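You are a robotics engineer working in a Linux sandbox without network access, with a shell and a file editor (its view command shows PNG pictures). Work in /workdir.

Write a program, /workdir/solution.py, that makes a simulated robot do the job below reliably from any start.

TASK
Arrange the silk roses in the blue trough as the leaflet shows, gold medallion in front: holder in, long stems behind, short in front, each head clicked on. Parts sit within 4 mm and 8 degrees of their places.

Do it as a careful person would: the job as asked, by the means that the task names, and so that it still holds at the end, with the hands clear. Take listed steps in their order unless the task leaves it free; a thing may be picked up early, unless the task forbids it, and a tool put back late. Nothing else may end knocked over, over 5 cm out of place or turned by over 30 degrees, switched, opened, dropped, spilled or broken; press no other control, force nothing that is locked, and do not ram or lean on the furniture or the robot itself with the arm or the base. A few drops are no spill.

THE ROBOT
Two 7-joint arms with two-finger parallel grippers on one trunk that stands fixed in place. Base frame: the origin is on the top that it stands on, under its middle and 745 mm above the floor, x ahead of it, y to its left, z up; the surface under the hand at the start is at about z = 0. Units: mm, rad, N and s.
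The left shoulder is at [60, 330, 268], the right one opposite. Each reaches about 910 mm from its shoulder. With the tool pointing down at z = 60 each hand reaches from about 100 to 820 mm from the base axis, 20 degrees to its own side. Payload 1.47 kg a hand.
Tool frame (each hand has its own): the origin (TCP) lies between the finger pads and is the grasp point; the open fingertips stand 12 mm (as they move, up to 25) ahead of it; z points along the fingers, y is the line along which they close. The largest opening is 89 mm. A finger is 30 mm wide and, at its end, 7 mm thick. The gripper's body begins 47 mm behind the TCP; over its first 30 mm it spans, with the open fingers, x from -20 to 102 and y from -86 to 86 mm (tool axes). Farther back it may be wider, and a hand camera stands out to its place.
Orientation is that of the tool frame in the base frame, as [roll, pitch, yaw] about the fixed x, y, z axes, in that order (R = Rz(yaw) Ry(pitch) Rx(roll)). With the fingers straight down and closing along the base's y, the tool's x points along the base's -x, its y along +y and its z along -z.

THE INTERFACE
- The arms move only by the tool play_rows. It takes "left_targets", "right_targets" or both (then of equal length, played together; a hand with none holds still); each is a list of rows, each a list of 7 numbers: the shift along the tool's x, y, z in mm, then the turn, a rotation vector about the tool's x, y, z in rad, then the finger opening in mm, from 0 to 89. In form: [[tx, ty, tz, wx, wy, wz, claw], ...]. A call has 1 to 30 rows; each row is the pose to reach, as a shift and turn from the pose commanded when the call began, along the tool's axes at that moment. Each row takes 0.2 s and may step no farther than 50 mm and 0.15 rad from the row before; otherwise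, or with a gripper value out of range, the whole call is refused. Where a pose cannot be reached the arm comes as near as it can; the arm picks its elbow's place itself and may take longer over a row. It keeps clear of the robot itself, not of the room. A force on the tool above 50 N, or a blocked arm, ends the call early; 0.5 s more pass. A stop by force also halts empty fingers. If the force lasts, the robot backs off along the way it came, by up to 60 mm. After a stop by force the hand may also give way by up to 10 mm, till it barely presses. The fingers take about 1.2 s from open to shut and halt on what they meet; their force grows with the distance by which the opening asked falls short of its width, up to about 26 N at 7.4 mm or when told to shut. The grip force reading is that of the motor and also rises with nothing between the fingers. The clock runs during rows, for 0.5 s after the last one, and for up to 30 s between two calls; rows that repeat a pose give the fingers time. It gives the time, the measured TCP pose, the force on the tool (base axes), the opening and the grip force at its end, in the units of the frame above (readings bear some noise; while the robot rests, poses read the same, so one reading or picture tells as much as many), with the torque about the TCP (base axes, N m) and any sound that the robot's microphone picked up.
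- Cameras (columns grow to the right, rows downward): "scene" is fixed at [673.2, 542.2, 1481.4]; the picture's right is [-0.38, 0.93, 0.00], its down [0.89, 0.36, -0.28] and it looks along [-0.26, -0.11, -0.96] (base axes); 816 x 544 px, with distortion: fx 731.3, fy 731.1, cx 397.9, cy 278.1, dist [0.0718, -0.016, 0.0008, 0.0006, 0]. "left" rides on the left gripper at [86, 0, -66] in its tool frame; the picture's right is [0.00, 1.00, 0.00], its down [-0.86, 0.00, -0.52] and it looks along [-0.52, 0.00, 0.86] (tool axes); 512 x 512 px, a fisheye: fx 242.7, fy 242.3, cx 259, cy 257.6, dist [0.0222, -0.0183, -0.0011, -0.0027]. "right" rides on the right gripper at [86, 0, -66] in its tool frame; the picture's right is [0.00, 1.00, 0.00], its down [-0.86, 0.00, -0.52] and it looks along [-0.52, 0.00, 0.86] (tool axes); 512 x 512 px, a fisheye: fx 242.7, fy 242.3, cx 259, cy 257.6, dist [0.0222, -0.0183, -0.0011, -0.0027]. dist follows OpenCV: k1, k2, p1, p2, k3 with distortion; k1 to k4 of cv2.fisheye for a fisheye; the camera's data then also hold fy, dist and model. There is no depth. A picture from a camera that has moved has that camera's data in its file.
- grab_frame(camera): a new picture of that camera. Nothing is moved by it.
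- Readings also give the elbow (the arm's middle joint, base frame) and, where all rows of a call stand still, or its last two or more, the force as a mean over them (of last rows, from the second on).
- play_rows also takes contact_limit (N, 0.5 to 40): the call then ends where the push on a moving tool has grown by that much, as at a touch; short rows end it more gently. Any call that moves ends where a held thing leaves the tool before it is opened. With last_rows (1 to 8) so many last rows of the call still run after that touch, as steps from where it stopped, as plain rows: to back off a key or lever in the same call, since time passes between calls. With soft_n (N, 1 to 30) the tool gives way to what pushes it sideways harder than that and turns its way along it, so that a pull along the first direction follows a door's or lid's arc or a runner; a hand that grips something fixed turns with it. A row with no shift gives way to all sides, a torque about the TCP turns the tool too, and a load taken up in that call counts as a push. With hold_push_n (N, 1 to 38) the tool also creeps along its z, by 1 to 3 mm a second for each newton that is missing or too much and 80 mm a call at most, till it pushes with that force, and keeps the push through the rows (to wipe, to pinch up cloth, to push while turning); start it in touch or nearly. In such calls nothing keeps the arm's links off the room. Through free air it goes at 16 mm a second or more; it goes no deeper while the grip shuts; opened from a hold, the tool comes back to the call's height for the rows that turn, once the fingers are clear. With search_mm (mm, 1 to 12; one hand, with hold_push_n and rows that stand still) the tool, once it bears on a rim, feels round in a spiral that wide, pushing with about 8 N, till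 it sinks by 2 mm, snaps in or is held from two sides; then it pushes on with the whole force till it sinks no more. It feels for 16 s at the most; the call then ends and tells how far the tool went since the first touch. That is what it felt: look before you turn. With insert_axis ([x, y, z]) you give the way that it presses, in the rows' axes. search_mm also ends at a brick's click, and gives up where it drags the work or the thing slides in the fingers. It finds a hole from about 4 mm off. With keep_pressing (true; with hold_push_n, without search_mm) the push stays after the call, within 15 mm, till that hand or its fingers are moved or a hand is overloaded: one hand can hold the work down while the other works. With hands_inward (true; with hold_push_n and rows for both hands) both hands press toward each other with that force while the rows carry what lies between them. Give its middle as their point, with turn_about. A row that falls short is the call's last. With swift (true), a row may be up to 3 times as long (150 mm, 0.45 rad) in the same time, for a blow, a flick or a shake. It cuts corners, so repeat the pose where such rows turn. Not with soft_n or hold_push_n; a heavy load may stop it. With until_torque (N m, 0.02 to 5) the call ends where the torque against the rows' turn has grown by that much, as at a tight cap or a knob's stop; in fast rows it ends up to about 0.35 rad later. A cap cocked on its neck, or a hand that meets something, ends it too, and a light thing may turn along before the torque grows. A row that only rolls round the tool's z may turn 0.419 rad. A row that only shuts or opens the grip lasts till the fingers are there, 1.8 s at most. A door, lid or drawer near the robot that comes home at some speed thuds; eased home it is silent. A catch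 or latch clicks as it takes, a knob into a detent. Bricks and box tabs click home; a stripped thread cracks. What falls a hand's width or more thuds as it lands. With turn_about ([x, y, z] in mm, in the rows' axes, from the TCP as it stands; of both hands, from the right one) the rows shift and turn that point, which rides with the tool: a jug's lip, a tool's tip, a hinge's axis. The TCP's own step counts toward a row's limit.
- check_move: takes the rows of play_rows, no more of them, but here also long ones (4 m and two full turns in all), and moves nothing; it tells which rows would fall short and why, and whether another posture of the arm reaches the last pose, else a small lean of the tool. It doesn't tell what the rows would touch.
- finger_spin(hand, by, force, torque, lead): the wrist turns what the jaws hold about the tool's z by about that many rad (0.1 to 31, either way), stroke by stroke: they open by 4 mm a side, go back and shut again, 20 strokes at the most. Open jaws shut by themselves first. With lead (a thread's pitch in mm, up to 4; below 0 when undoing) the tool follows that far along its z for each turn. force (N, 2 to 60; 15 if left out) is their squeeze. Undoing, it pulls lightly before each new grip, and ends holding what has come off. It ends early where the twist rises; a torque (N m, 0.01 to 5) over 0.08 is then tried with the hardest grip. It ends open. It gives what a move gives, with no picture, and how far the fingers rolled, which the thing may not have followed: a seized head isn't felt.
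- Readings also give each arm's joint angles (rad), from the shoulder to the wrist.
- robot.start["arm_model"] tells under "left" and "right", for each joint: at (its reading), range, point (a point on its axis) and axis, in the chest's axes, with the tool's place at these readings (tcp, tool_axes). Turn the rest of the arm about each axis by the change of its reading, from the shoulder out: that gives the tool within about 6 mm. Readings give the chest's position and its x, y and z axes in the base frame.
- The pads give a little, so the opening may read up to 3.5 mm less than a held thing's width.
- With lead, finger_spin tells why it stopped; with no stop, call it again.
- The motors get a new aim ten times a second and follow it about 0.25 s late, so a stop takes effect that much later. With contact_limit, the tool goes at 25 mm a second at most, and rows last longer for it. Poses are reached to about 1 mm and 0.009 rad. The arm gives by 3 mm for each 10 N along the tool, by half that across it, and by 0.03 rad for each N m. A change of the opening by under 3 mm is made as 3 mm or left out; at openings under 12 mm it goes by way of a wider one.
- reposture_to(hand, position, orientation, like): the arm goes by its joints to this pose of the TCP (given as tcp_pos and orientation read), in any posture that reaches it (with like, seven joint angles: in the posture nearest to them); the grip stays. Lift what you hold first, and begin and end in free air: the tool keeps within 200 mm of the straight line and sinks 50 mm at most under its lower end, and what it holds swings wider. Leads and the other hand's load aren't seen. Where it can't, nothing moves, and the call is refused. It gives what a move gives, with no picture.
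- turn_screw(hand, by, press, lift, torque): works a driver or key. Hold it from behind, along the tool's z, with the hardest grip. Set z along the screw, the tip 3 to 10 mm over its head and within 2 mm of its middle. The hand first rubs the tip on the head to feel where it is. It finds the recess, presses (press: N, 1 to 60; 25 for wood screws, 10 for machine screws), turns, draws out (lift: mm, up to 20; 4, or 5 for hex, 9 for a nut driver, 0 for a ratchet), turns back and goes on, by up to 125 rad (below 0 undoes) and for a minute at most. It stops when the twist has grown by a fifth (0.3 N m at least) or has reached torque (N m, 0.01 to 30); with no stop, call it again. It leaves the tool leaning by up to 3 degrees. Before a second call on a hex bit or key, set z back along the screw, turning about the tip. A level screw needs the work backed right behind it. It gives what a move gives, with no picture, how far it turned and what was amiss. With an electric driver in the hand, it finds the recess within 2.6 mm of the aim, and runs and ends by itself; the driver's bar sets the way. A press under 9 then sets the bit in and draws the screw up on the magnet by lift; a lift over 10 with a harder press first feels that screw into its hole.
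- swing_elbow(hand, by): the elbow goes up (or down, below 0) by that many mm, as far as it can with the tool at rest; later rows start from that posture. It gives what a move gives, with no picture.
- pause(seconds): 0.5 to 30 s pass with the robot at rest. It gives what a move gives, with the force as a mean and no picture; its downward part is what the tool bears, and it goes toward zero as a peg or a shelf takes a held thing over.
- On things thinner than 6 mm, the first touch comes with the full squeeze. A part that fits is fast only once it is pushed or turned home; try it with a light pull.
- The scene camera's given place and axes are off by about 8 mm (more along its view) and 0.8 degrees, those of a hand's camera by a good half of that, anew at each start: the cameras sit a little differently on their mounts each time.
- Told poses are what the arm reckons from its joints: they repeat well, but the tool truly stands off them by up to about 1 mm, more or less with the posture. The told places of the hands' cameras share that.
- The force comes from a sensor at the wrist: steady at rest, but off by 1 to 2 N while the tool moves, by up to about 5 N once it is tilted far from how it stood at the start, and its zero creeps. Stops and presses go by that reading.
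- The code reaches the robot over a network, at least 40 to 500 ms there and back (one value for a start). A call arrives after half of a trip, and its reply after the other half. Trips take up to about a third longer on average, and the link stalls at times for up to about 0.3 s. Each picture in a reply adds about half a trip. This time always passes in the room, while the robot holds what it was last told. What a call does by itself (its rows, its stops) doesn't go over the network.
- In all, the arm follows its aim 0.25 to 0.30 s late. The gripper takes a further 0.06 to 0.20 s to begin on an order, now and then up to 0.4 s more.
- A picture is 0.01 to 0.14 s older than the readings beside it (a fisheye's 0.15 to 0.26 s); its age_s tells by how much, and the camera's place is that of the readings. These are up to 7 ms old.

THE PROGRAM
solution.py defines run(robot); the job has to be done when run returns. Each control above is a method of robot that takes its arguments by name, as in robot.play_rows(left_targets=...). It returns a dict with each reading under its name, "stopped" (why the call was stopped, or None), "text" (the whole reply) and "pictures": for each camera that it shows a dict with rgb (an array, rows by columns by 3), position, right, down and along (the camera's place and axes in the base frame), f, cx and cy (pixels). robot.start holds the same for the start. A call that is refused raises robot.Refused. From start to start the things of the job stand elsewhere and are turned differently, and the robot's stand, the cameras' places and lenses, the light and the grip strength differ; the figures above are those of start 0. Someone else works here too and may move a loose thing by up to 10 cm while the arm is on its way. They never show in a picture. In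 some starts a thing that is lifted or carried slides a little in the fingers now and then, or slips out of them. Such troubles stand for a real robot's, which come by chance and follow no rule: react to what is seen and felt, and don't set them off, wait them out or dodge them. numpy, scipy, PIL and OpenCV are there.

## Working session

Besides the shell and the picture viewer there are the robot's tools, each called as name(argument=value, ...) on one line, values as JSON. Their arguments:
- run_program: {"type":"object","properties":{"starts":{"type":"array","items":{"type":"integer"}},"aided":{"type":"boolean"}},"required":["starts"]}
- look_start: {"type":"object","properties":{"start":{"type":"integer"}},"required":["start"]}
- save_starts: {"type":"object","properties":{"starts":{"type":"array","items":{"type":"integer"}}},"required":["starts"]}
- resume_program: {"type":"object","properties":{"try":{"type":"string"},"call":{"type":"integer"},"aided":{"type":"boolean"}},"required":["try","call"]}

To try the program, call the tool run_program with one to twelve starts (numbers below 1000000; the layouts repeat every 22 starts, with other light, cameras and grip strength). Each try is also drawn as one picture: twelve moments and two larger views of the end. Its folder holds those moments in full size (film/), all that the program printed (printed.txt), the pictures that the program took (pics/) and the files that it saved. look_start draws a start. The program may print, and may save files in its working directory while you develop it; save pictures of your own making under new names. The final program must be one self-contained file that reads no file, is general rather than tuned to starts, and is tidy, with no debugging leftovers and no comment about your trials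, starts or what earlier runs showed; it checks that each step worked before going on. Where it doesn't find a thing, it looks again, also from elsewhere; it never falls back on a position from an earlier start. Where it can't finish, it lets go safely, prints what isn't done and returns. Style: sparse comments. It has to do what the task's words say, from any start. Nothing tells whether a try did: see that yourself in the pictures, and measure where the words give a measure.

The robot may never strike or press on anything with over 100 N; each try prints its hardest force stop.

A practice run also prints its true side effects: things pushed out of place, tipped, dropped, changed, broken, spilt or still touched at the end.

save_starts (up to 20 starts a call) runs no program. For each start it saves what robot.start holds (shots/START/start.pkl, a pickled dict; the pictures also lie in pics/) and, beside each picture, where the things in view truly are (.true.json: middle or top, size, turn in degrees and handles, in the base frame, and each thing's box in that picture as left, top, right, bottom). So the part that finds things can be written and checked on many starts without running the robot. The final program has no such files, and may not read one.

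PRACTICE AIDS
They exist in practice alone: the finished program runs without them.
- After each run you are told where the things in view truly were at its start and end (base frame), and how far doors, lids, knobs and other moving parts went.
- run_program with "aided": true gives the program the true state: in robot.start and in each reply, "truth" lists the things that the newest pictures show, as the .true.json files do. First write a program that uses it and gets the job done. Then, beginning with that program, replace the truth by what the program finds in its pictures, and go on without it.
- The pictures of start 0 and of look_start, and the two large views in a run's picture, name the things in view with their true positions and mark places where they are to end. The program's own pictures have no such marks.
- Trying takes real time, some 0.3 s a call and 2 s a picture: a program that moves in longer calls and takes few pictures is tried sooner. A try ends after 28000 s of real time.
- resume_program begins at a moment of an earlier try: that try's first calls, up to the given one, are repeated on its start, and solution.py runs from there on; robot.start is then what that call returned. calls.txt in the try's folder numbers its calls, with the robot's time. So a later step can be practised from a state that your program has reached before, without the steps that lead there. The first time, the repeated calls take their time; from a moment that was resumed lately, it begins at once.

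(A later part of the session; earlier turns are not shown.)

```bash
cd /workdir && ls && wc -l dev/motion.py dev/vision.py dev/job.py dev/dbg.py && cat dev/job.py
```

```text
dbg.txt
dev
pics
runs
shots
solution.py
start0
v
  168 dev/motion.py
  351 dev/vision.py
  612 dev/job.py
   61 dev/dbg.py
 1192 total
# Holes are numbered as in HOLES; the odd ones are in the back row, away from the medallion.
STEMS = {3: "long", 5: "long", 1: "long", 2: "short", 4: "short", 0: "short"}
HEADS = {0: "pink", 2: "yellow", 4: "pink", 1: "white", 3: "red", 5: "white"}
GRASP = {"long": 119.0, "short": 92.0}
ACROSS = {"long": 94.0, "short": 83.0}
ASKEW = math.radians(20)
CRUISE = 275.0
LENS = np.array([86.0, 0.0, -66.0])


def hand(claw):
    """Boxes (low and high corner, in the tool's axes) round the fingers, links, body, camera and wrist."""
    halves = (16 + claw / 2, 58 + claw / 3, 55, 25, 55)
    spans = ((-16, 16, 26), (-9, 9, -25), (-26, 32, -47), (30, 114, -62), (-55, 55, -115))
    return np.array([[[low, -half, -330], [high, half, front]] for half, (low, high, front) in zip(halves, spans)])


def around(step, turns):
    """Offsets in a plane, from the middle outward."""
    grid = box(*[np.arange(-turns, turns + 1)] * 2, [0]) @ [[1, 0, 0], [0.5, 0.87, 0], [0, 0, 0]]
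    return sorted((step * p for p in grid if np.linalg.norm(p) < turns + 0.1), key=lambda p: math.hypot(p[0], 1.1 * p[1]))


class Job:
    def __init__(self, robot):
        self.robot, self.arm = robot, Arm(robot, "left")
        self.mount = np.zeros(6)
        self.trough = self.holder = self.held = self.spare = self.view = None
        self.filled, self.stems, self.heads, self.loose = False, {}, {}, []
        self.surveys = 0

    # Moving and looking

    def look(self):
        return View(self.robot.grab_frame(camera="left")["pictures"]["left"], self.arm, self.mount)

    def reaches(self, p, R):
        return any(q[5] * self.arm.wrist > 0 for q in self.arm.chain.postures(p, R))

    def strain(self, p, heading):
        """How far the last joint is turned at this pose."""
        return min((abs(q[6]) for q in self.arm.chain.postures(p, down(heading)) if q[5] * self.arm.wrist > 0), default=PI)

    def clear(self, p, R, but=None):
        """Whether the hand at this pose keeps off all known things."""
        things = [thing for thing in self.loose + self.placed() + [self.trough] if not but or span(thing.p, but.p) > 15]
        points, boxes = ((np.vstack([thing.cloud() for thing in things]) - p) @ R)[:, None], hand(self.arm.claw)
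        return not ((points > boxes[:, 0] - 5) & (points < boxes[:, 1] + 5)).all(2).any()

    def rise(self, z=CRUISE, gently=0):
        if gently:
            self.arm.shift(gently * UP, step=6)
        for _ in range(3):
            if self.arm.p[2] < z - 5:
                self.arm.shift((z - self.arm.p[2]) * UP, step=25)
        if self.held:
            self.holding()

    def hover(self, p, headings, ahead=0.0):
        """Go over the things to the first heading in reach, with the point ahead of the TCP at p."""
        poses = [(p - ahead * way(a), down(a)) for a in headings]
        for p, R in sorted(poses, key=lambda pose: not self.reaches(*pose)):
            if self.arm.travel(p, R):
                return
            if self.arm.stopped:
                raise Trouble("the arm met something on its way")
        raise Trouble("a place is out of reach")

    def ease(self, p, R=None, step=8, limit=4):
        if not self.arm.move(p, R, step=step, contact_limit=limit):
            raise Trouble("the hand touched something")

    def survey(self, low=-40, high=640):
        """Pictures along the board, from other places each time."""
        self.rise()
        x, ys = 400 - 20 * (self.surveys % 3), np.linspace(low, high, round((high - low) / 150) + 1 + self.surveys % 2)
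        self.surveys += 1
        views = []
        for y in ys[::-1] if self.arm.p[1] > ys.mean() else ys:
            self.hover(np.array([x, y, CRUISE]), (PI, 2.5, 3.8))
            views.append(self.look())
        return views

    def place(self, hole):
        return at(self.trough.point(HOLES[hole]), TOP)

    def placed(self):
        return [thing.on(self.trough) for thing in (*self.stems.values(), *self.heads.values())]

    def refit_trough(self, views, trough, blurs=(3, 1)):
        things = [thing.on(trough) for thing in (*self.stems.values(), *self.heads.values())]
        parts = [part for thing in things + ([self.held.on(self.arm)] if self.held else []) for part in thing.parts()]
        return fit([copy.copy(view).hide(parts, 3) for view in views], "filled trough" if self.filled else "trough",
                   trough, (9, 9, 0, 0, 0, 0.2), blurs=blurs)

    def track(self):
        """Find the trough again from where the hand is. True if it is where it was."""
        self.view = self.look()
        seen = self.refit_trough([self.view], self.trough)
        if seen.share > 0.8 and np.abs(seen.point(HOLES) - self.trough.point(HOLES)).max() < 1.8:
            return True
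        seen = self.refit_trough([self.view], seen, (5, 2, 1))
        self.trough = seen if seen.share > 0.8 else self.spot_trough(self.survey(100, 500))
        return False

    def approach(self, pose):
        """Hover at pose(), a place and its headings, till the trough is found where it was."""
        for _ in range(4):
            self.hover(*pose())
            if self.held:
                self.holding()
            if self.track():
                return
        raise Trouble("the trough doesn't stay put")

    def spot_trough(self, views):
        seen = find_trough(views)
        if seen is None:
            raise Trouble("the trough isn't seen")
        if self.trough and seen.R[:, 0] @ self.trough.R[:, 0] < 0:
            seen = seen.moved(0, spin(PI), seen.p)
        return self.refit_trough(nearest(views, seen.p, 2), seen, (5, 2, 1))

    def tool_pose(self, target):
        """The pose of the tool that brings the held thing to target."""
        R = target.R @ self.held.R.T
        return target.p - R @ self.held.p, R

    def take(self, thing, width):
        self.arm.grip(0)
        if abs(self.arm.gap - width) > 3.5:
            self.arm.grip(min(89, width + 25))
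            raise Trouble(f"the grip missed ({thing.kind})")
        held, pads = thing.seen_from(self.arm), np.array([1, 0, 1])
        self.held, self.width = Thing(held.kind, held.p * pads, turning(held.R[:, 2], held.R[:, 2] * pads) @ held.R), width
        self.loose = [other for other in self.loose if span(other.p, thing.p) > 15]

    def holding(self):
        if self.arm.gap < 0.6 * self.width:
            kind, self.held = self.held.kind, None
            raise Trouble(f"it slipped out of the fingers ({kind})")

    def release(self, claw):
        self.arm.grip(claw)
        self.held = None

    def lower(self):
        """Lower the held thing onto the board, let go and rise. Tells where it was left."""
        arm = self.arm
        lowest = self.held.on(arm).cloud()[:, 2].min()
        if arm.shift((BOARD + 20 - lowest) * UP, step=12, contact_limit=3):
            arm.shift(-36 * UP, step=2, contact_limit=2)
        left = self.held.on(arm)
        self.release(min(89, self.width + 20))
        self.rise(gently=40)
        return left

    def set_down(self):
        """Put what the hand holds on the free part of the board."""
        self.rise(CRUISE + 30)
        headings = self.arm.yaw + np.array([0, 0.8, -0.8, 1.6, -1.6, PI])
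        self.hover(at(self.spare, CRUISE + 30), [a for a in headings if self.clear(at(self.spare, 45), down(a))] or headings)
        self.lower()

    # Trough and holder

    def prepare(self):
        """Find trough and holder, calibrate the camera on the holder's holes, and find the front."""
        self.arm.grip(89)
        views = self.survey()
        self.holder = self.spot_holder(views)
        self.spare = self.holder.p
        for _ in range(4):
            sights = []
            for k, z, aside in ((0, 217, 1.3), (1, 217, -1.4), (1, 165, 1.4), (2, 165, 0), (2, 217, 1.3), (0, 165, -1.3)):
                heading = bearing(self.holder.p - self.arm.chain.shoulder) + 1.1 + 2 * k
                self.hover(at(self.holder.p - 70 * way(heading + aside), z), heading + np.array([0, 0.4, -0.4]))
                view = self.look()
                match = match_holes(view, TOP - 27, 0.15)
                if match:
                    sights.append((view, *match))
                    self.holder = match[0]
            if len(sights) > 4:
                mount, self.holder, error = calibrate(sights)
                if error < 0.5:
                    break
            else:
                self.holder = self.spot_holder(self.survey())
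        else:
            raise Trouble("the camera couldn't be calibrated")
        self.mount = mount
        self.trough = self.spot_trough([view.place(mount) for view in views])
        self.overlook()
        self.find_front()

    def find_front(self):
        """Look at the trough's far side: it bears the medallion, or it is plain blue and is the back."""
        if self.trough.R[:, 1] @ (self.trough.p - self.arm.chain.shoulder) > 0:
            self.trough = self.trough.moved(0, spin(PI), self.trough.p)
        middle, plain = self.trough.point(box(np.arange(-6, 7, 2), [-52], np.arange(54, 67, 2))), 0
        for aside in (0, 50, -50, 90, -90):
            self.hover(self.trough.point([aside, -150, 215]), self.trough.yaw - PI / 2 + np.array([0, 0.5, -0.5, 1, -1]), 86)
            view = self.look()
            gold, blue = (np.nan_to_num(view.sample(COVER[cover](view), middle)).mean() for cover in ("gold", "trough"))
            if gold > 0.3:
                return
            plain += blue > 0.6
            if plain == 2:
                self.trough = self.trough.moved(0, spin(PI), self.trough.p)
                return
        raise Trouble("the medallion isn't seen")

    def spot_holder(self, views):
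        matches = [(span(view.p, match[0].p), match[0]) for view in views
                   for match in [match_holes(view, TOP - 27, 0.15)] if match]
        if not matches:
            raise Trouble("the holder isn't seen")
        return min(matches, key=lambda match: match[0])[1]

    def lengthwise(self, thing):
        return thing.yaw % PI + np.array([0, PI])

    def overlook(self):
        """Measure the empty trough from straight above."""
        self.rise(215)
        self.approach(lambda: (at(self.trough.p, 215), self.lengthwise(self.trough), 60))
        self.trough = self.refit_trough([self.view], self.trough)

    def pick_holder(self):
        arm = self.arm
        arm.grip(89)
        self.overlook()
        for _ in range(6):
            self.hover(at(self.holder.p, 215), self.lengthwise(self.holder))
            before = self.holder
            self.ease(at(before.p, 150), step=20)
            match = match_holes(self.look(), TOP - 27, 0.04)
            self.holder = match[0] if match else self.spot_holder(self.survey())
            if match and span(before.p, self.holder.p) < 1.5:
                break
            self.rise(215)
        else:
            raise Trouble("the holder doesn't stay put")
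        self.spare = self.holder.p
        heading = arm.yaw + wrap(self.holder.yaw - arm.yaw, PI)
        arm.claw = 40
        self.ease(at(self.holder.p, 115), down(heading), step=15)
        self.ease(at(self.holder.p, 81), down(heading))
        self.take(Thing("holder", self.holder.p, spin(heading)), 10)
        self.rise(228, gently=20)

    def put_holder(self):
        arm = self.arm
        self.pick_holder()
        for _ in range(2):
            self.track()
            self.hover(at(self.trough.p, 228), sorted(self.lengthwise(self.trough), key=lambda a: abs(wrap(a - arm.yaw))))
            level = lambda p, z: Thing("holder", at(p, z), spin(arm.yaw + wrap(self.trough.yaw - arm.yaw, PI)))
            for z in (150, 135):
                self.holding()
                seen = fit([self.look()], "holder", self.held.on(arm), (3, 1, 5, 0.01, 0.03, 0.05), arm.R, arm.p)
                self.held = seen.seen_from(arm)
                arm.move(*self.tool_pose(level(self.trough.p, z)), step=10, contact_limit=5)
            for offset in around(2.2, 1):
                self.aim(level(self.trough.p + offset, 135), 5)
                if arm.shift(-16 * UP, step=3, contact_limit=5):
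                    arm.shift(-46 * UP, step=5, contact_limit=6)
                self.holding()
                if self.held.on(arm).p[2] < TOP + 15:
                    self.release(40)
                    self.filled = True
                    return self.rise(215)
                arm.shift((135 - self.held.on(arm).p[2]) * UP, step=8)
            self.rise(228)
            self.hover(at(self.spare, 228), self.lengthwise(self.holder))
        raise Trouble("the holder doesn't go into the trough")

    def check_holder(self):
        self.arm.grip(89)
        for turn in (0, 1, -1):
            self.approach(lambda: (at(self.trough.p, 215), self.lengthwise(self.trough) + turn, 40))
            match = match_holes(self.view, TOP, 0.025)
            if match and span(match[0].p, self.trough.p) < 6:
                return
        raise Trouble("the holder doesn't sit in the trough")

    # Stems

    def pick_stem(self, stem, hole):
        arm, length = self.arm, LENGTH[stem.kind]
        goal, foot = self.place(hole), stem.p[2]
        self.rise()
        self.hover(at(stem.p, 230), stem.yaw % PI + np.array([0.8, 0.8 + PI, -0.8, PI - 0.8]) + PI * (stem.yaw % PI < 1))
        arm.grip(24)
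        views = [self.look()]
        stem = self.study(views, stem)

        def merit(a):
            pick, put = down(stem.yaw + a), down(self.trough.yaw + a)
            return (not self.clear(at(stem.p, foot + GRASP[stem.kind]), pick, stem),
                    not (self.reaches(at(goal, 310), put) and self.reaches(at(stem.p, 230), pick)))

        heading = stem.yaw + min((ASKEW, PI - ASKEW, -ASKEW, PI + ASKEW), key=merit)
        self.hover(at(stem.p, 230), [heading])
        self.ease(at(stem.p, foot + length + 42), down(heading), step=15)
        views.append(self.look())
        seen = self.study(views, stem)
        if span(seen.p, stem.p) > 2.5 or seen.kind != stem.kind:
            raise Trouble("the stem has moved")
        heading += wrap(seen.yaw - stem.yaw, PI)
        self.ease(at(seen.p, seen.p[2] + length + 30), down(heading))
        self.ease(at(seen.p, seen.p[2] + GRASP[stem.kind]), down(heading))
        self.take(Thing(seen.kind, seen.p, seen.R), 8)
        self.rise(GRASP[stem.kind] + 160, gently=30)

    def study(self, views, stem):
        """A standing stem's length, place and heading, from close by."""
        guesses = [Thing(kind, stem.p, spin(stem.yaw + turn), SOCKET) for kind in LENGTH for turn in (0, PI)]
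        seen = max((fit(views, "stem", guess, (4, 4, 0.5 * len(views) - 0.5, 0, 0, 0.3)) for guess in guesses), key=lambda s: s.gain)
        if seen.share < 0.75:
            raise Trouble("the stem isn't where it was")
        return seen

    def spot_hole(self, view, hole):
        spots = [spot for spot in view.hit(view.holes(), TOP) if span(spot, self.place(hole)) < 7]
        return spots[0] if spots else self.place(hole)

    def sight(self, hole):
        """Measure the held stem and the hole under it in one picture."""
        arm, view = self.arm, self.look()
        self.holding()
        spot = self.spot_hole(view, hole)
        view.hide([part for thing in self.placed() for part in thing.parts()], 2)
        view.hide([arm.p + box((-16, 16), (-9, 9), (-25, 28)) @ arm.R.T, spot + ring(5, 0)], 1)
        stem = self.held.on(arm)
        seen = fit([view], "stem on holder", stem, (0.5, 0.4, 2, 0.012, 0.03, 0.2), arm.R, arm.p + 15 * arm.R[:, 2], (2, 1))
        self.held = Thing(stem.kind, seen.p, seen.R @ spin(stem.yaw - seen.yaw)).seen_from(arm)
        return spot

    def aim(self, target, limit=3):
        """Bring the held thing to target, closing the gap that the first move leaves."""
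        p, R = self.tool_pose(target)
        for k in range(3):
            if not self.arm.move(p, R, step=8, settle=1, contact_limit=limit) or span(self.held.on(self.arm).p, target.p) < 0.25:
                break

    def peck(self, hole, goal, yaw, rings):
        """Try the held stem at goal and round about it till it sinks in, and let go. False if it doesn't."""
        arm, kind = self.arm, self.held.kind
        level, touched = TOP + 7, False
        for offset in [np.zeros(3)] + around(0.9, rings):
            self.aim(Thing(kind, at(goal + spin(arm.yaw) @ offset, level), spin(yaw)))
            arm.shift((TOP - 8 - level) * UP, step=2, contact_limit=2.5)
            if not arm.stopped:
                arm.shift((FLOOR - 7 - self.held.on(arm).p[2]) * UP, step=5, contact_limit=4)
            self.holding()
            foot = self.held.on(arm).p
            if foot[2] < TOP - 12:
                # The holder has some play in the trough; the stem draws it to the middle.
                arm.shift(self.place(hole) - goal, contact_limit=5)
                self.release(24)
                self.stems[hole] = Thing(kind, at(self.place(hole), FLOOR), spin(yaw), TOP - FLOOR).seen_from(self.trough)
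                return True
            if not touched or foot[2] > TOP + 0.5:
                # The touch tells how far along the line of sight the foot is.
                ray, touched = self.held.p - LENS, True
                self.held = self.held.moved(ray * (TOP - foot[2]) / (arm.R @ ray)[2])
            level = self.held.on(arm).p[2] + 2.5
            arm.shift(2.5 * UP)
        return False

    def put_stem(self, hole):
        def over(goal, z):
            return self.tool_pose(Thing(self.held.kind, at(goal, z), self.trough.R))

        def pose():
            p, R = over(self.place(hole), 200)
            return p, [bearing(R[:, 0])]

        self.approach(pose)
        goal = self.spot_hole(self.view, hole)
        for rings in (1, 2, 3):
            for _ in range(2):
                self.ease(*over(goal, TOP + 28), step=12)
                before, goal = self.held, self.sight(hole)
                if np.linalg.norm(before.p - self.held.p) < 2:
                    break
            if self.peck(hole, goal, self.trough.yaw, rings):
                return
        raise Trouble("the stem doesn't go into its hole")

    def measure(self, view, hole, *turns):
        """The stem in a hole as a view shows it, tried with these turns."""
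        stem = self.stems[hole].on(self.trough)
        things = [thing for thing in self.placed() if span(thing.p, stem.p) > 10] + ([self.held.on(self.arm)] if self.held else [])
        view.hide([part for thing in things for part in thing.parts()], 2)
        seen = max((fit([view], "stem on holder", stem.moved(0, spin(turn), stem.p), (2, 2, 0, 0, 0, 0.3)) for turn in turns),
                   key=lambda seen: seen.gain)
        if seen.share < 0.5 or span(seen.p, stem.p) > 9:
            raise Trouble("the stem isn't in its hole")
        return seen

    def check_stem(self, hole):
        """Look down on a stem in its hole, and turn it if its leaves don't run along the trough."""
        arm = self.arm
        for turns in (3, 2, 1, 0):
            self.rise(225)
            arm.move(at(self.place(hole), 225) - LENS[0] * way(arm.yaw))
            stem = self.measure(self.look(), hole, 0, PI / 3, -PI / 3)
            self.stems[hole] = stem.seen_from(self.trough)
            error = wrap(self.trough.yaw - stem.yaw, PI)
            if not turns or abs(error) < 0.075:
                return
            end = min(self.lengthwise(self.trough) - np.sign(error) * ASKEW, key=lambda a: self.strain(at(stem.p, 225), a - error / 2))
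            self.hover(at(stem.p, 225), [end - error])
            self.ease(at(stem.p, FLOOR + GRASP[stem.kind]), down(end - error))
            arm.grip(0)
            arm.move(arm.p, down(end), contact_limit=6)
            arm.grip(24)

    def pick_lying(self, stem, lean):
        """Grip a lying stem above its leaves, the hand leaning toward its top."""
        arm, kind = self.arm, stem.kind
        middle, heading = stem.point([0, 0, LENGTH[kind] / 2]), bearing(stem.R[:, 2])
        arm.grip(20)
        views = []
        for turn in (1.2, -1.2):
            self.rise(215)
            self.hover(at(middle, 215), heading + turn * np.array([1, 1.4, 0.6]))
            if self.clear(at(middle, 110), arm.R, stem):
                self.ease(at(middle, 110), step=20)
            views.append(self.look())
        seen = best_fit(views, lying(middle, stem.R[:, 2]), (8, 8, 8, 0.5, 0.5, 0.5))
        if seen.share < 0.7 or seen.kind != kind:
            raise Trouble("the stem isn't where it was")
        grasp, heading = seen.point([0, 0, ACROSS[kind]]), bearing(seen.R[:, 2])
        turns = [down(a) @ Rot.from_euler("y", -lean).as_matrix() for a in (heading, heading + PI)[:2 - bool(lean)]]
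        turns = [R for R in turns if self.clear(grasp - 20 * R[:, 2], R, stem)]
        if not turns:
            raise Trouble("there is no room for the hand at the stem")
        self.rise(215)
        self.hover(at(grasp, 215), [bearing(R[:, 0]) for R in turns])
        R = max(turns, key=lambda R: R[:, 0] @ arm.R[:, 0])
        level = grasp - 26 * R[:, 2]
        self.ease(level + 45 * UP, R, step=15)
        self.ease(level + 14 * UP, R, step=8)
        arm.move(level - 9 * UP, R, step=2, contact_limit=3)
        if arm.p[2] - 15 * math.sin(lean) > level[2] - 1.5:
            raise Trouble("the fingers don't get down beside the stem")
        self.take(seen, 8)
        self.rise(gently=20)

    def stand_up(self, stem, hole):
        """Lay a fallen stem on the free part of the board, take it anew there and put it in with a level hand."""
        arm = self.arm
        self.approach(lambda: (at(self.place(hole), 225), self.lengthwise(self.trough), 86))
        goal = self.spot_hole(self.view, hole)
        self.pick_lying(stem, 0)
        arm.wrist = 1
        along = self.trough.yaw + PI * (HOLES[hole, 0] > 0)
        self.hover(at(self.spare, CRUISE), [along + PI * (self.held.R[0, 2] < 0)])
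        self.pick_lying(self.lower(), 0.35)
        upright = turning(self.held.on(arm).R[:, 2], UP) @ self.held.on(arm).R
        if not arm.move(*self.tool_pose(Thing(stem.kind, at(self.spare, 150), upright))):
            raise Trouble("the stem can't be turned upright")
        self.holding()
        held = self.held.on(arm)
        view = self.look().hide([held.point(np.vstack([ring(9, 25), ring(9, 135)]))])
        seen = fit([view], "stem", held, (0, 0, 0, 0, 0.05, 0), arm.R, held.point([0, 0, ACROSS[stem.kind]]), (2, 1))
        self.held = seen.seen_from(arm)
        poses = [self.tool_pose(Thing(stem.kind, at(goal, z), spin(seen.yaw))) for z in (150, TOP + 10, FLOOR)]
        if not self.clear(*poses[2]):
            raise Trouble("there is no room for the hand at the hole")
        self.ease(*poses[0], step=20, limit=6)
        self.ease(*poses[1], step=12)
        if not self.peck(hole, goal, seen.yaw, 4):
            raise Trouble("the stem doesn't go into its hole")
        self.rise(gently=50)
        arm.wrist = -1
        self.hover(at(goal, CRUISE), self.lengthwise(self.trough), 86)

    def choose(self, kind):
        if not any(thing.kind == kind for thing in self.loose):
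            self.take_stock()
        things = [thing for thing in self.loose if thing.kind == kind]
        if not things:
            raise Trouble("none is seen")
        return min(things, key=lambda thing: (thing.lean > 0.2, span(thing.p, self.trough.p)))

    def plant(self, hole):
        stem = self.choose(STEMS[hole])
        if stem.lean > 0.2:
            self.stand_up(stem, hole)
        else:
            self.pick_stem(stem, hole)
            self.put_stem(hole)
        self.check_stem(hole)

    def take_stock(self):
        self.arm.grip(89)
        views = self.survey()
        self.loose = find_stems(views, self.trough)
        for colour in set(HEADS.values()):
            wanted = sum(HEADS[hole] == colour and hole not in self.heads for hole in HEADS)
            self.loose += find_heads(views, self.trough, colour)[:wanted]

    # Heads

    def pick_head(self, head):
        arm = self.arm
        self.rise()
        arm.claw = 70
        heading = min(PI / 2 + np.array([0, 0.7, -0.7, PI / 2, PI]), key=lambda a: (
            not self.clear(at(head.p, 57), down(a), head), not self.reaches(at(head.p, 240), down(a))))
        self.hover(at(head.p, CRUISE), [heading])
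        for z in (140, 100):
            self.ease(at(head.p, z), down(heading), step=20)
            view, before = self.look(), head
            head = fit([view], head.kind, head, (9, 9, 0, 0, 0, 0), blurs=(5, 2, 1))
            if head.share < 0.8 or shade(view, head) != head.kind:
                raise Trouble("the head isn't where it was")
        if span(before.p, head.p) > 4:
            raise Trouble("the head has moved")
        self.ease(at(head.p, 57), down(heading))
        self.take(head, 48.5)
        self.rise(gently=20)

    def put_head(self, hole):
        arm, kind = self.arm, self.held.kind
        seat = FLOOR + LENGTH[STEMS[hole]] + 21
        self.approach(lambda: (at(self.stems[hole].on(self.trough).p, CRUISE),
                               self.trough.yaw + self.held.yaw + np.array([0, PI, 0.7, -0.7])))
        goal, R = self.measure(self.view, hole, 0).p, arm.R.copy()
        upright = lambda p, z: Thing(kind, at(p, z), down(bearing(R[:, 0])) @ self.held.R)
        outward = at(goal - arm.chain.shoulder, 0) / span(goal, arm.chain.shoulder)
        self.ease(*self.tool_pose(upright(goal, seat + 22)), step=12)
        level, highest = seat + 18, seat + 8
        for offset in around(1.7, 1) + around(1.7, 3):
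            self.aim(upright(goal + R @ offset, level))
            arm.shift((seat - 6 - level) * UP, step=2.5, contact_limit=3)
            self.holding()
            z = self.held.on(arm).p[2]
            highest = max(highest, z)
            if z < highest - 2:
                arm.shift(-9 * (UP + 0.3 * outward), step=2, contact_limit=17)
                if "snap" in arm.text:
                    arm.move(*self.tool_pose(upright(self.place(hole), self.held.on(arm).p[2] + 0.5)), contact_limit=8)
                    self.release(64)
                    self.heads[hole] = Thing(kind, at(self.place(hole), seat + 2.5)).seen_from(self.trough)
                    return
            level = highest + 3
            arm.shift((level - self.held.on(arm).p[2]) * UP)
        raise Trouble("the head doesn't click on")

    def crown(self, hole):
        self.pick_head(self.choose(HEADS[hole]))
        self.put_head(hole)
        head = self.heads.pop(hole).on(self.trough)
        self.rise(head.p[2] + 60)
        view = self.look().hide([part for other in self.heads.values() for part in other.on(self.trough).parts()], 3)
        seen = fit([view], head.kind, head, (4, 4, 0, 0, 0, 0))
        if seen.share < 0.6 or span(seen.p, head.p) > 10:
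            raise Trouble("the head isn't on its stem")
        self.heads[hole] = head.seen_from(self.trough)

    # The whole job

    def attempt(self, name, step, done=lambda: False, tries=4):
        for _ in range(tries):
            try:
                step()
                return True
            except (Trouble, self.robot.Refused) as trouble:
                print(f"{name}: {trouble}")
                self.loose, self.arm.wrist = [], -1
                self.recover()
                if done():
                    return True
        print(f"not done: {name}")
        return False

    def recover(self):
        for _ in range(2):
            try:
                if self.held:
                    self.set_down()
                return self.rise()
            except (Trouble, self.robot.Refused) as trouble:
                print(f"letting go: {trouble}")

    def run(self):
        right = Arm(self.robot, "right")
        if right.p[1] > -250:
            right.move(at(right.p, max(right.p[2], 330)))
            right.move(np.array([480, -380, 380]), down(PI / 2), step=40)
        if (self.attempt("finding the trough", self.prepare) and self.attempt("holder", self.put_holder)
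                and self.attempt("holder's seat", self.check_holder)):
            for hole, kind in STEMS.items():
                self.attempt(f"{kind} stem", lambda: self.plant(hole), lambda: hole in self.stems)
            self.loose = []
            for hole, colour in HEADS.items():
                if hole in self.stems:
                    self.attempt(f"{colour} head", lambda: self.crown(hole))
                else:
                    print(f"not done: {colour} head")
        else:
            print("not done: stems and heads")
        self.rise(330)


def run(robot):
    Job(robot).run()
```

```bash
cd /workdir && cat dev/motion.py dev/dbg.py dev/build.sh
```

```text
import copy
import itertools
import math

import cv2
import numpy as np
from scipy.optimize import least_squares
from scipy.spatial.transform import Rotation as Rot

PI = math.pi
UP = np.array([0.0, 0.0, 1.0])


def wrap(a, period=2 * PI):
    return (a + period / 2) % period - period / 2


def way(a):
    return np.array([math.cos(a), math.sin(a), 0.0])


def at(p, z):
    return np.array([p[0], p[1], z], float)


def span(a, b):
    return math.hypot(a[0] - b[0], a[1] - b[1])


def down(yaw):
    """Tool axes with the fingers straight down and the camera's side toward yaw."""
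    return np.column_stack([way(yaw), way(yaw - PI / 2), -UP])


def turning(a, b):
    """The shortest turn from direction a to direction b."""
    axis = np.cross(a, b)
    return Rot.from_rotvec(axis / max(np.linalg.norm(axis), 1e-9) * math.atan2(np.linalg.norm(axis), a @ b)).as_matrix()


def bearing(d):
    return math.atan2(d[1], d[0])


class Trouble(Exception):
    pass


class Chain:
    """Kinematics of one arm, used to keep its elbow out of the room behind the robot."""

    def __init__(self, start, side):
        model, chest = start["arm_model"][side], np.array(start["chest position"])
        self.zero, self.limits = np.array(model["at"]), np.array(model["range"])
        self.points, self.tcp = np.array(model["point"]) + chest, np.array(model["tcp"]) + chest
        self.axes = np.array([a / np.linalg.norm(a) for a in np.array(model["axis"])])
        self.tool = np.array(model["tool_axes"]).T
        self.shoulder = self.points[0]

    def forward(self, q):
        R, t, points, axes = np.eye(3), np.zeros(3), [], []
        turns = Rot.from_rotvec(self.axes * (q - self.zero)[:, None]).as_matrix()
        for p, a, turn in zip(self.points, self.axes, turns):
            points.append(R @ p + t)
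            axes.append(R @ a)
            t, R = t + R @ (p - turn @ p), R @ turn
        return R @ self.tcp + t, R @ self.tool, np.array(points), np.array(axes)

    def solve(self, p, R, q):
        """Joint angles near q for a pose, with the fifth joint kept; None if there are none."""
        for _ in range(40):
            here, turned, points, axes = self.forward(q)
            error = np.r_[p - here, 300 * Rot.from_matrix(R @ turned.T).as_rotvec()]
            if np.linalg.norm(error) < 0.5:
                q = np.r_[q[:6], wrap(q[6])]
                room = np.minimum(q - self.limits[:, 0], self.limits[:, 1] - q)
                return q if room.min() > 0.05 and room[6] > 0.15 and q[3] > 0.6 else None
            J = np.vstack([np.cross(axes, here - points).T, 300 * axes.T])
            J[:, 4] = 0
            step = J.T @ np.linalg.solve(J @ J.T + 25 * np.eye(6), error)
            q = q + step / max(1.0, np.abs(step).max() / 0.3)
        return None

    def postures(self, p, R):
        """Postures for a pose. With the wrist turned over, the elbow stays forward near the shoulder."""
        outward = bearing(p - self.shoulder)
        roll = bearing(R[:, 0]) - outward
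        found = []
        for q5, q6, q7 in ((2.95, -1.2, roll - PI), (0.0, 1.2, roll)):
            for lean in (-0.35, 0.35):
                q = self.solve(p, R, np.array([-outward, lean, 0.0, 2.1, q5, q6, q7]))
                if q is not None and abs(q[2]) < 1.9 and self.forward(q)[2][2:4, 0].min() > -115:
                    found.append(q)
        return found

    def lowest(self, q0, q1):
        return min(self.forward(q0 + t * (q1 - q0))[0][2] for t in np.linspace(0, 1, 11))


class Arm:
    def __init__(self, robot, side):
        self.robot, self.side = robot, side
        self.chain = Chain(robot.start, side)
        self.claw, self.wrist = 89.0, -1
        self.read(robot.start)

    def read(self, reply):
        get = lambda key: np.array(reply[f"{self.side}_{key}"], float)
        self.p, self.q, self.force = get("tcp_pos"), get("joint angles"), get("ft_force")
        self.R = Rot.from_euler("xyz", get("orientation")).as_matrix()
        self.yaw = bearing(self.R[:, 0])
        self.gap, self.text, self.stopped = float(get("finger_gap")), reply["text"], reply["stopped"]
        self.reply = reply

    def play(self, rows, **options):
        rows = [[float(v) for v in row] + [float(self.claw)] for row in rows]
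        self.read(self.robot.play_rows(**{f"{self.side}_targets": rows}, **options))

    def shift(self, d, turn=(0, 0, 0), step=30, settle=0, **options):
        """Straight move by d (base axes). True if nothing stopped it."""
        d, turn = self.R.T @ np.asarray(d, float), np.asarray(turn, float)
        n = min(30 - settle, math.ceil(max(np.linalg.norm(d) / step, np.linalg.norm(turn) / 0.14, 1)))
        self.play([np.r_[d, turn] * min(k / n, 1) for k in range(1, n + settle + 1)], **options)
        return not self.stopped and "out of reach" not in self.text

    def move(self, p, R=None, **options):
        R = down(self.yaw) if R is None else R
        return self.shift(p - self.p, Rot.from_matrix(self.R.T @ R).as_rotvec(), **options)

    def grip(self, claw):
        self.claw = claw
        self.play([np.zeros(6)] * 2)

    def swing(self, q, floor, splits=3):
        """Go by the joints to posture q, in shorter hops where one would dip or is refused."""
        p, R = self.chain.forward(q)[:2]
        if not splits or self.chain.lowest(self.q, q) > floor - 12:
            try:
                self.read(self.robot.reposture_to(
                    hand=self.side, position=p.tolist(), like=q.tolist(),
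                    orientation=Rot.from_matrix(R).as_euler("xyz").tolist()))
                return not self.stopped and np.linalg.norm(self.p - p) < 15
            except self.robot.Refused:
                if not splits:
                    return False
        half = (self.q + q) / 2
        p, R = self.chain.forward(half)[:2]
        raised = self.chain.solve(at(p, max(p[2], floor)), R, half)
        return self.swing(half if raised is None else raised, floor, splits - 1) and self.swing(q, floor, splits - 1)

    def travel(self, p, R):
        """Go through free air to a pose, in a posture that keeps the elbow clear."""
        floor = min(self.p[2], p[2])
        cost = lambda q: (q[5] * self.wrist < 0, np.abs(q - self.q)[:4].max())
        for q in sorted(self.chain.postures(p, R), key=cost):
            if (q[5] * self.q[5] > 0 or self.turn_wrist()) and self.swing(q, floor):
                return True
            if self.stopped:
                break
        return False

    def turn_wrist(self):
        options = self.chain.postures(self.chain.shoulder + [350, 0, 60], down(PI / 2))
        for sign in (np.sign(self.q[5]), -np.sign(self.q[5])):
            q = min((q for q in options if q[5] * sign > 0), key=lambda q: np.abs(q - self.q)[:4].max())
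            if not self.swing(q, min(self.p[2], 280)):
                return False
        return True


import json, pickle, traceback, sys as _sys
np.set_printoptions(precision=2, suppress=True, linewidth=200)
LOG = []; TXT = open('dbg.txt', 'w'); STATE = {'t': 0, 'truth': []}
def note(*a): print('%6.1f' % STATE['t'], *a, file=TXT, flush=True)
_read = Arm.read
def read(s, rep):
    _read(s, rep); STATE['t'] = rep['time_s']
    x = [l[:160] for l in rep['text'].split('\n') if not l.startswith(('right_', 'left_', 'chest', 'time', 'left joints', 'right joints')) and not any(k in l for k in ('picture', 'hardest press', 'stops so far'))]
    if x: note('  X', s.p, s.force, x)
Arm.read = read
def look(s):
    rep = s.robot.grab_frame(camera='left'); STATE['truth'] = rep.get('truth', [])
    f = _sys._getframe(1); tag = f.f_code.co_name + '<' + f.f_back.f_code.co_name
    LOG.append(dict(tag=tag, truth=STATE['truth'], p=s.arm.p.tolist(), R=s.arm.R.tolist(), yaw=s.arm.yaw, gap=s.arm.gap, t=STATE['t'], q=s.arm.q.tolist(), mount=s.mount.tolist(),
                    held=s.held and [s.held.kind, s.held.p.tolist(), s.held.R.tolist()], placed=[[t.kind, t.p.tolist(), t.R.tolist()] for t in s.placed()]))
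    json.dump(LOG, open('log.json', 'w'))
    note('look', len(LOG) - 1, tag, s.arm.p, round(s.arm.yaw, 2), s.arm.gap)
    return View(rep['pictures']['left'], s.arm, s.mount)
Job.look = look
def truth_of(t):
    key = {'long': 'rose stem', 'short': 'rose stem', 'trough': 'trough', 'holder': 'holder'}.get(t.kind, 'silk')
    c = t.point([0, 0, {'long': 64, 'short': 46.5, 'trough': 47, 'holder': -10}.get(t.kind, -10.5)])
    T = [u for u in STATE['truth'] if key in u['name']]
    if not T: return ''
    u = min(T, key=lambda u: np.linalg.norm(c - u['centre']))
    return 'err %s yaw %.1f tilt %.1f/%d' % (c - u['centre'], wrap(math.degrees(t.yaw) - u['yaw'], 360 if t.kind in LENGTH else 180), math.degrees(t.lean), u['tilt'])
_fit = fit
def fit(views, cover, thing, *a, **k):
    r = _fit(views, cover, thing, *a, **k); who = _sys._getframe(1).f_code.co_name
    if who not in ('<listcomp>', '<genexpr>') and not (who == 'best_fit' and len(k.get('blurs')) == 1):
        note('  fit', who, r.kind, r.p, 'd', r.p - thing.p, 'dyaw %.1f share %.2f' % (math.degrees(wrap(r.yaw - thing.yaw)), r.share), truth_of(r))
    return r
def spy(name, show=lambda s, r: ''):
    f = getattr(Job, name)
    def g(s, *a, **k):
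        r = f(s, *a, **k); note(name, show(s, r)); return r
    setattr(Job, name, g)
spy('study', lambda s, r: '%s %s yaw %.1f share %.2f %s' % (r.kind, r.p, math.degrees(r.yaw), r.share, truth_of(r)))
spy('prepare', lambda s, r: '%s trough %s %.1f' % (s.mount * [1, 1, 1, 1e3, 1e3, 1e3], s.trough.p, math.degrees(s.trough.yaw)))
spy('sight', lambda s, r: 'hole %s held %s' % (r, s.held.p)); spy('spot_hole', lambda s, r: r)
spy('aim', lambda s, r: s.held.on(s.arm).p)
spy('take', lambda s, r: '%s %s gap %.1f' % (s.held.kind, s.held.p, s.arm.gap))
spy('take_stock', lambda s, r: [(t.kind, t.p.round().tolist(), round(t.lean, 1)) for t in s.loose])
spy('peck', lambda s, r: r); spy('put_stem'); spy('stand_up'); spy('put_head'); spy('put_holder')
_cal = calibrate
def calibrate(s):
    r = _cal(s); note('calibrate', len(s), r[0] * [1, 1, 1, 1e3, 1e3, 1e3], r[2], truth_of(r[1])); return r
_init = Trouble.__init__
Trouble.__init__ = lambda s, *a: (note('TROUBLE', *a), Exception.__init__(s, *a))[1]

spy('lower', lambda s, r: '%s %s lean %.1f' % (r.kind, r.p, math.degrees(r.lean)))
_run = Job.run
def run_(s):
    try:
        _run(s)
    except Exception:
        note(traceback.format_exc()); print(traceback.format_exc())
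    s.arm.grip(89); s.hover(at(s.trough.p, 340), [PI / 2, PI]); s.look()
Job.run = run_
cd /workdir
{ cat dev/motion.py; echo; echo; cat dev/vision.py; echo; echo; cat dev/job.py; for f in "$@"; do cat dev/$f.py; done; } > solution.py
python -c "import solution" && wc -l solution.py
```

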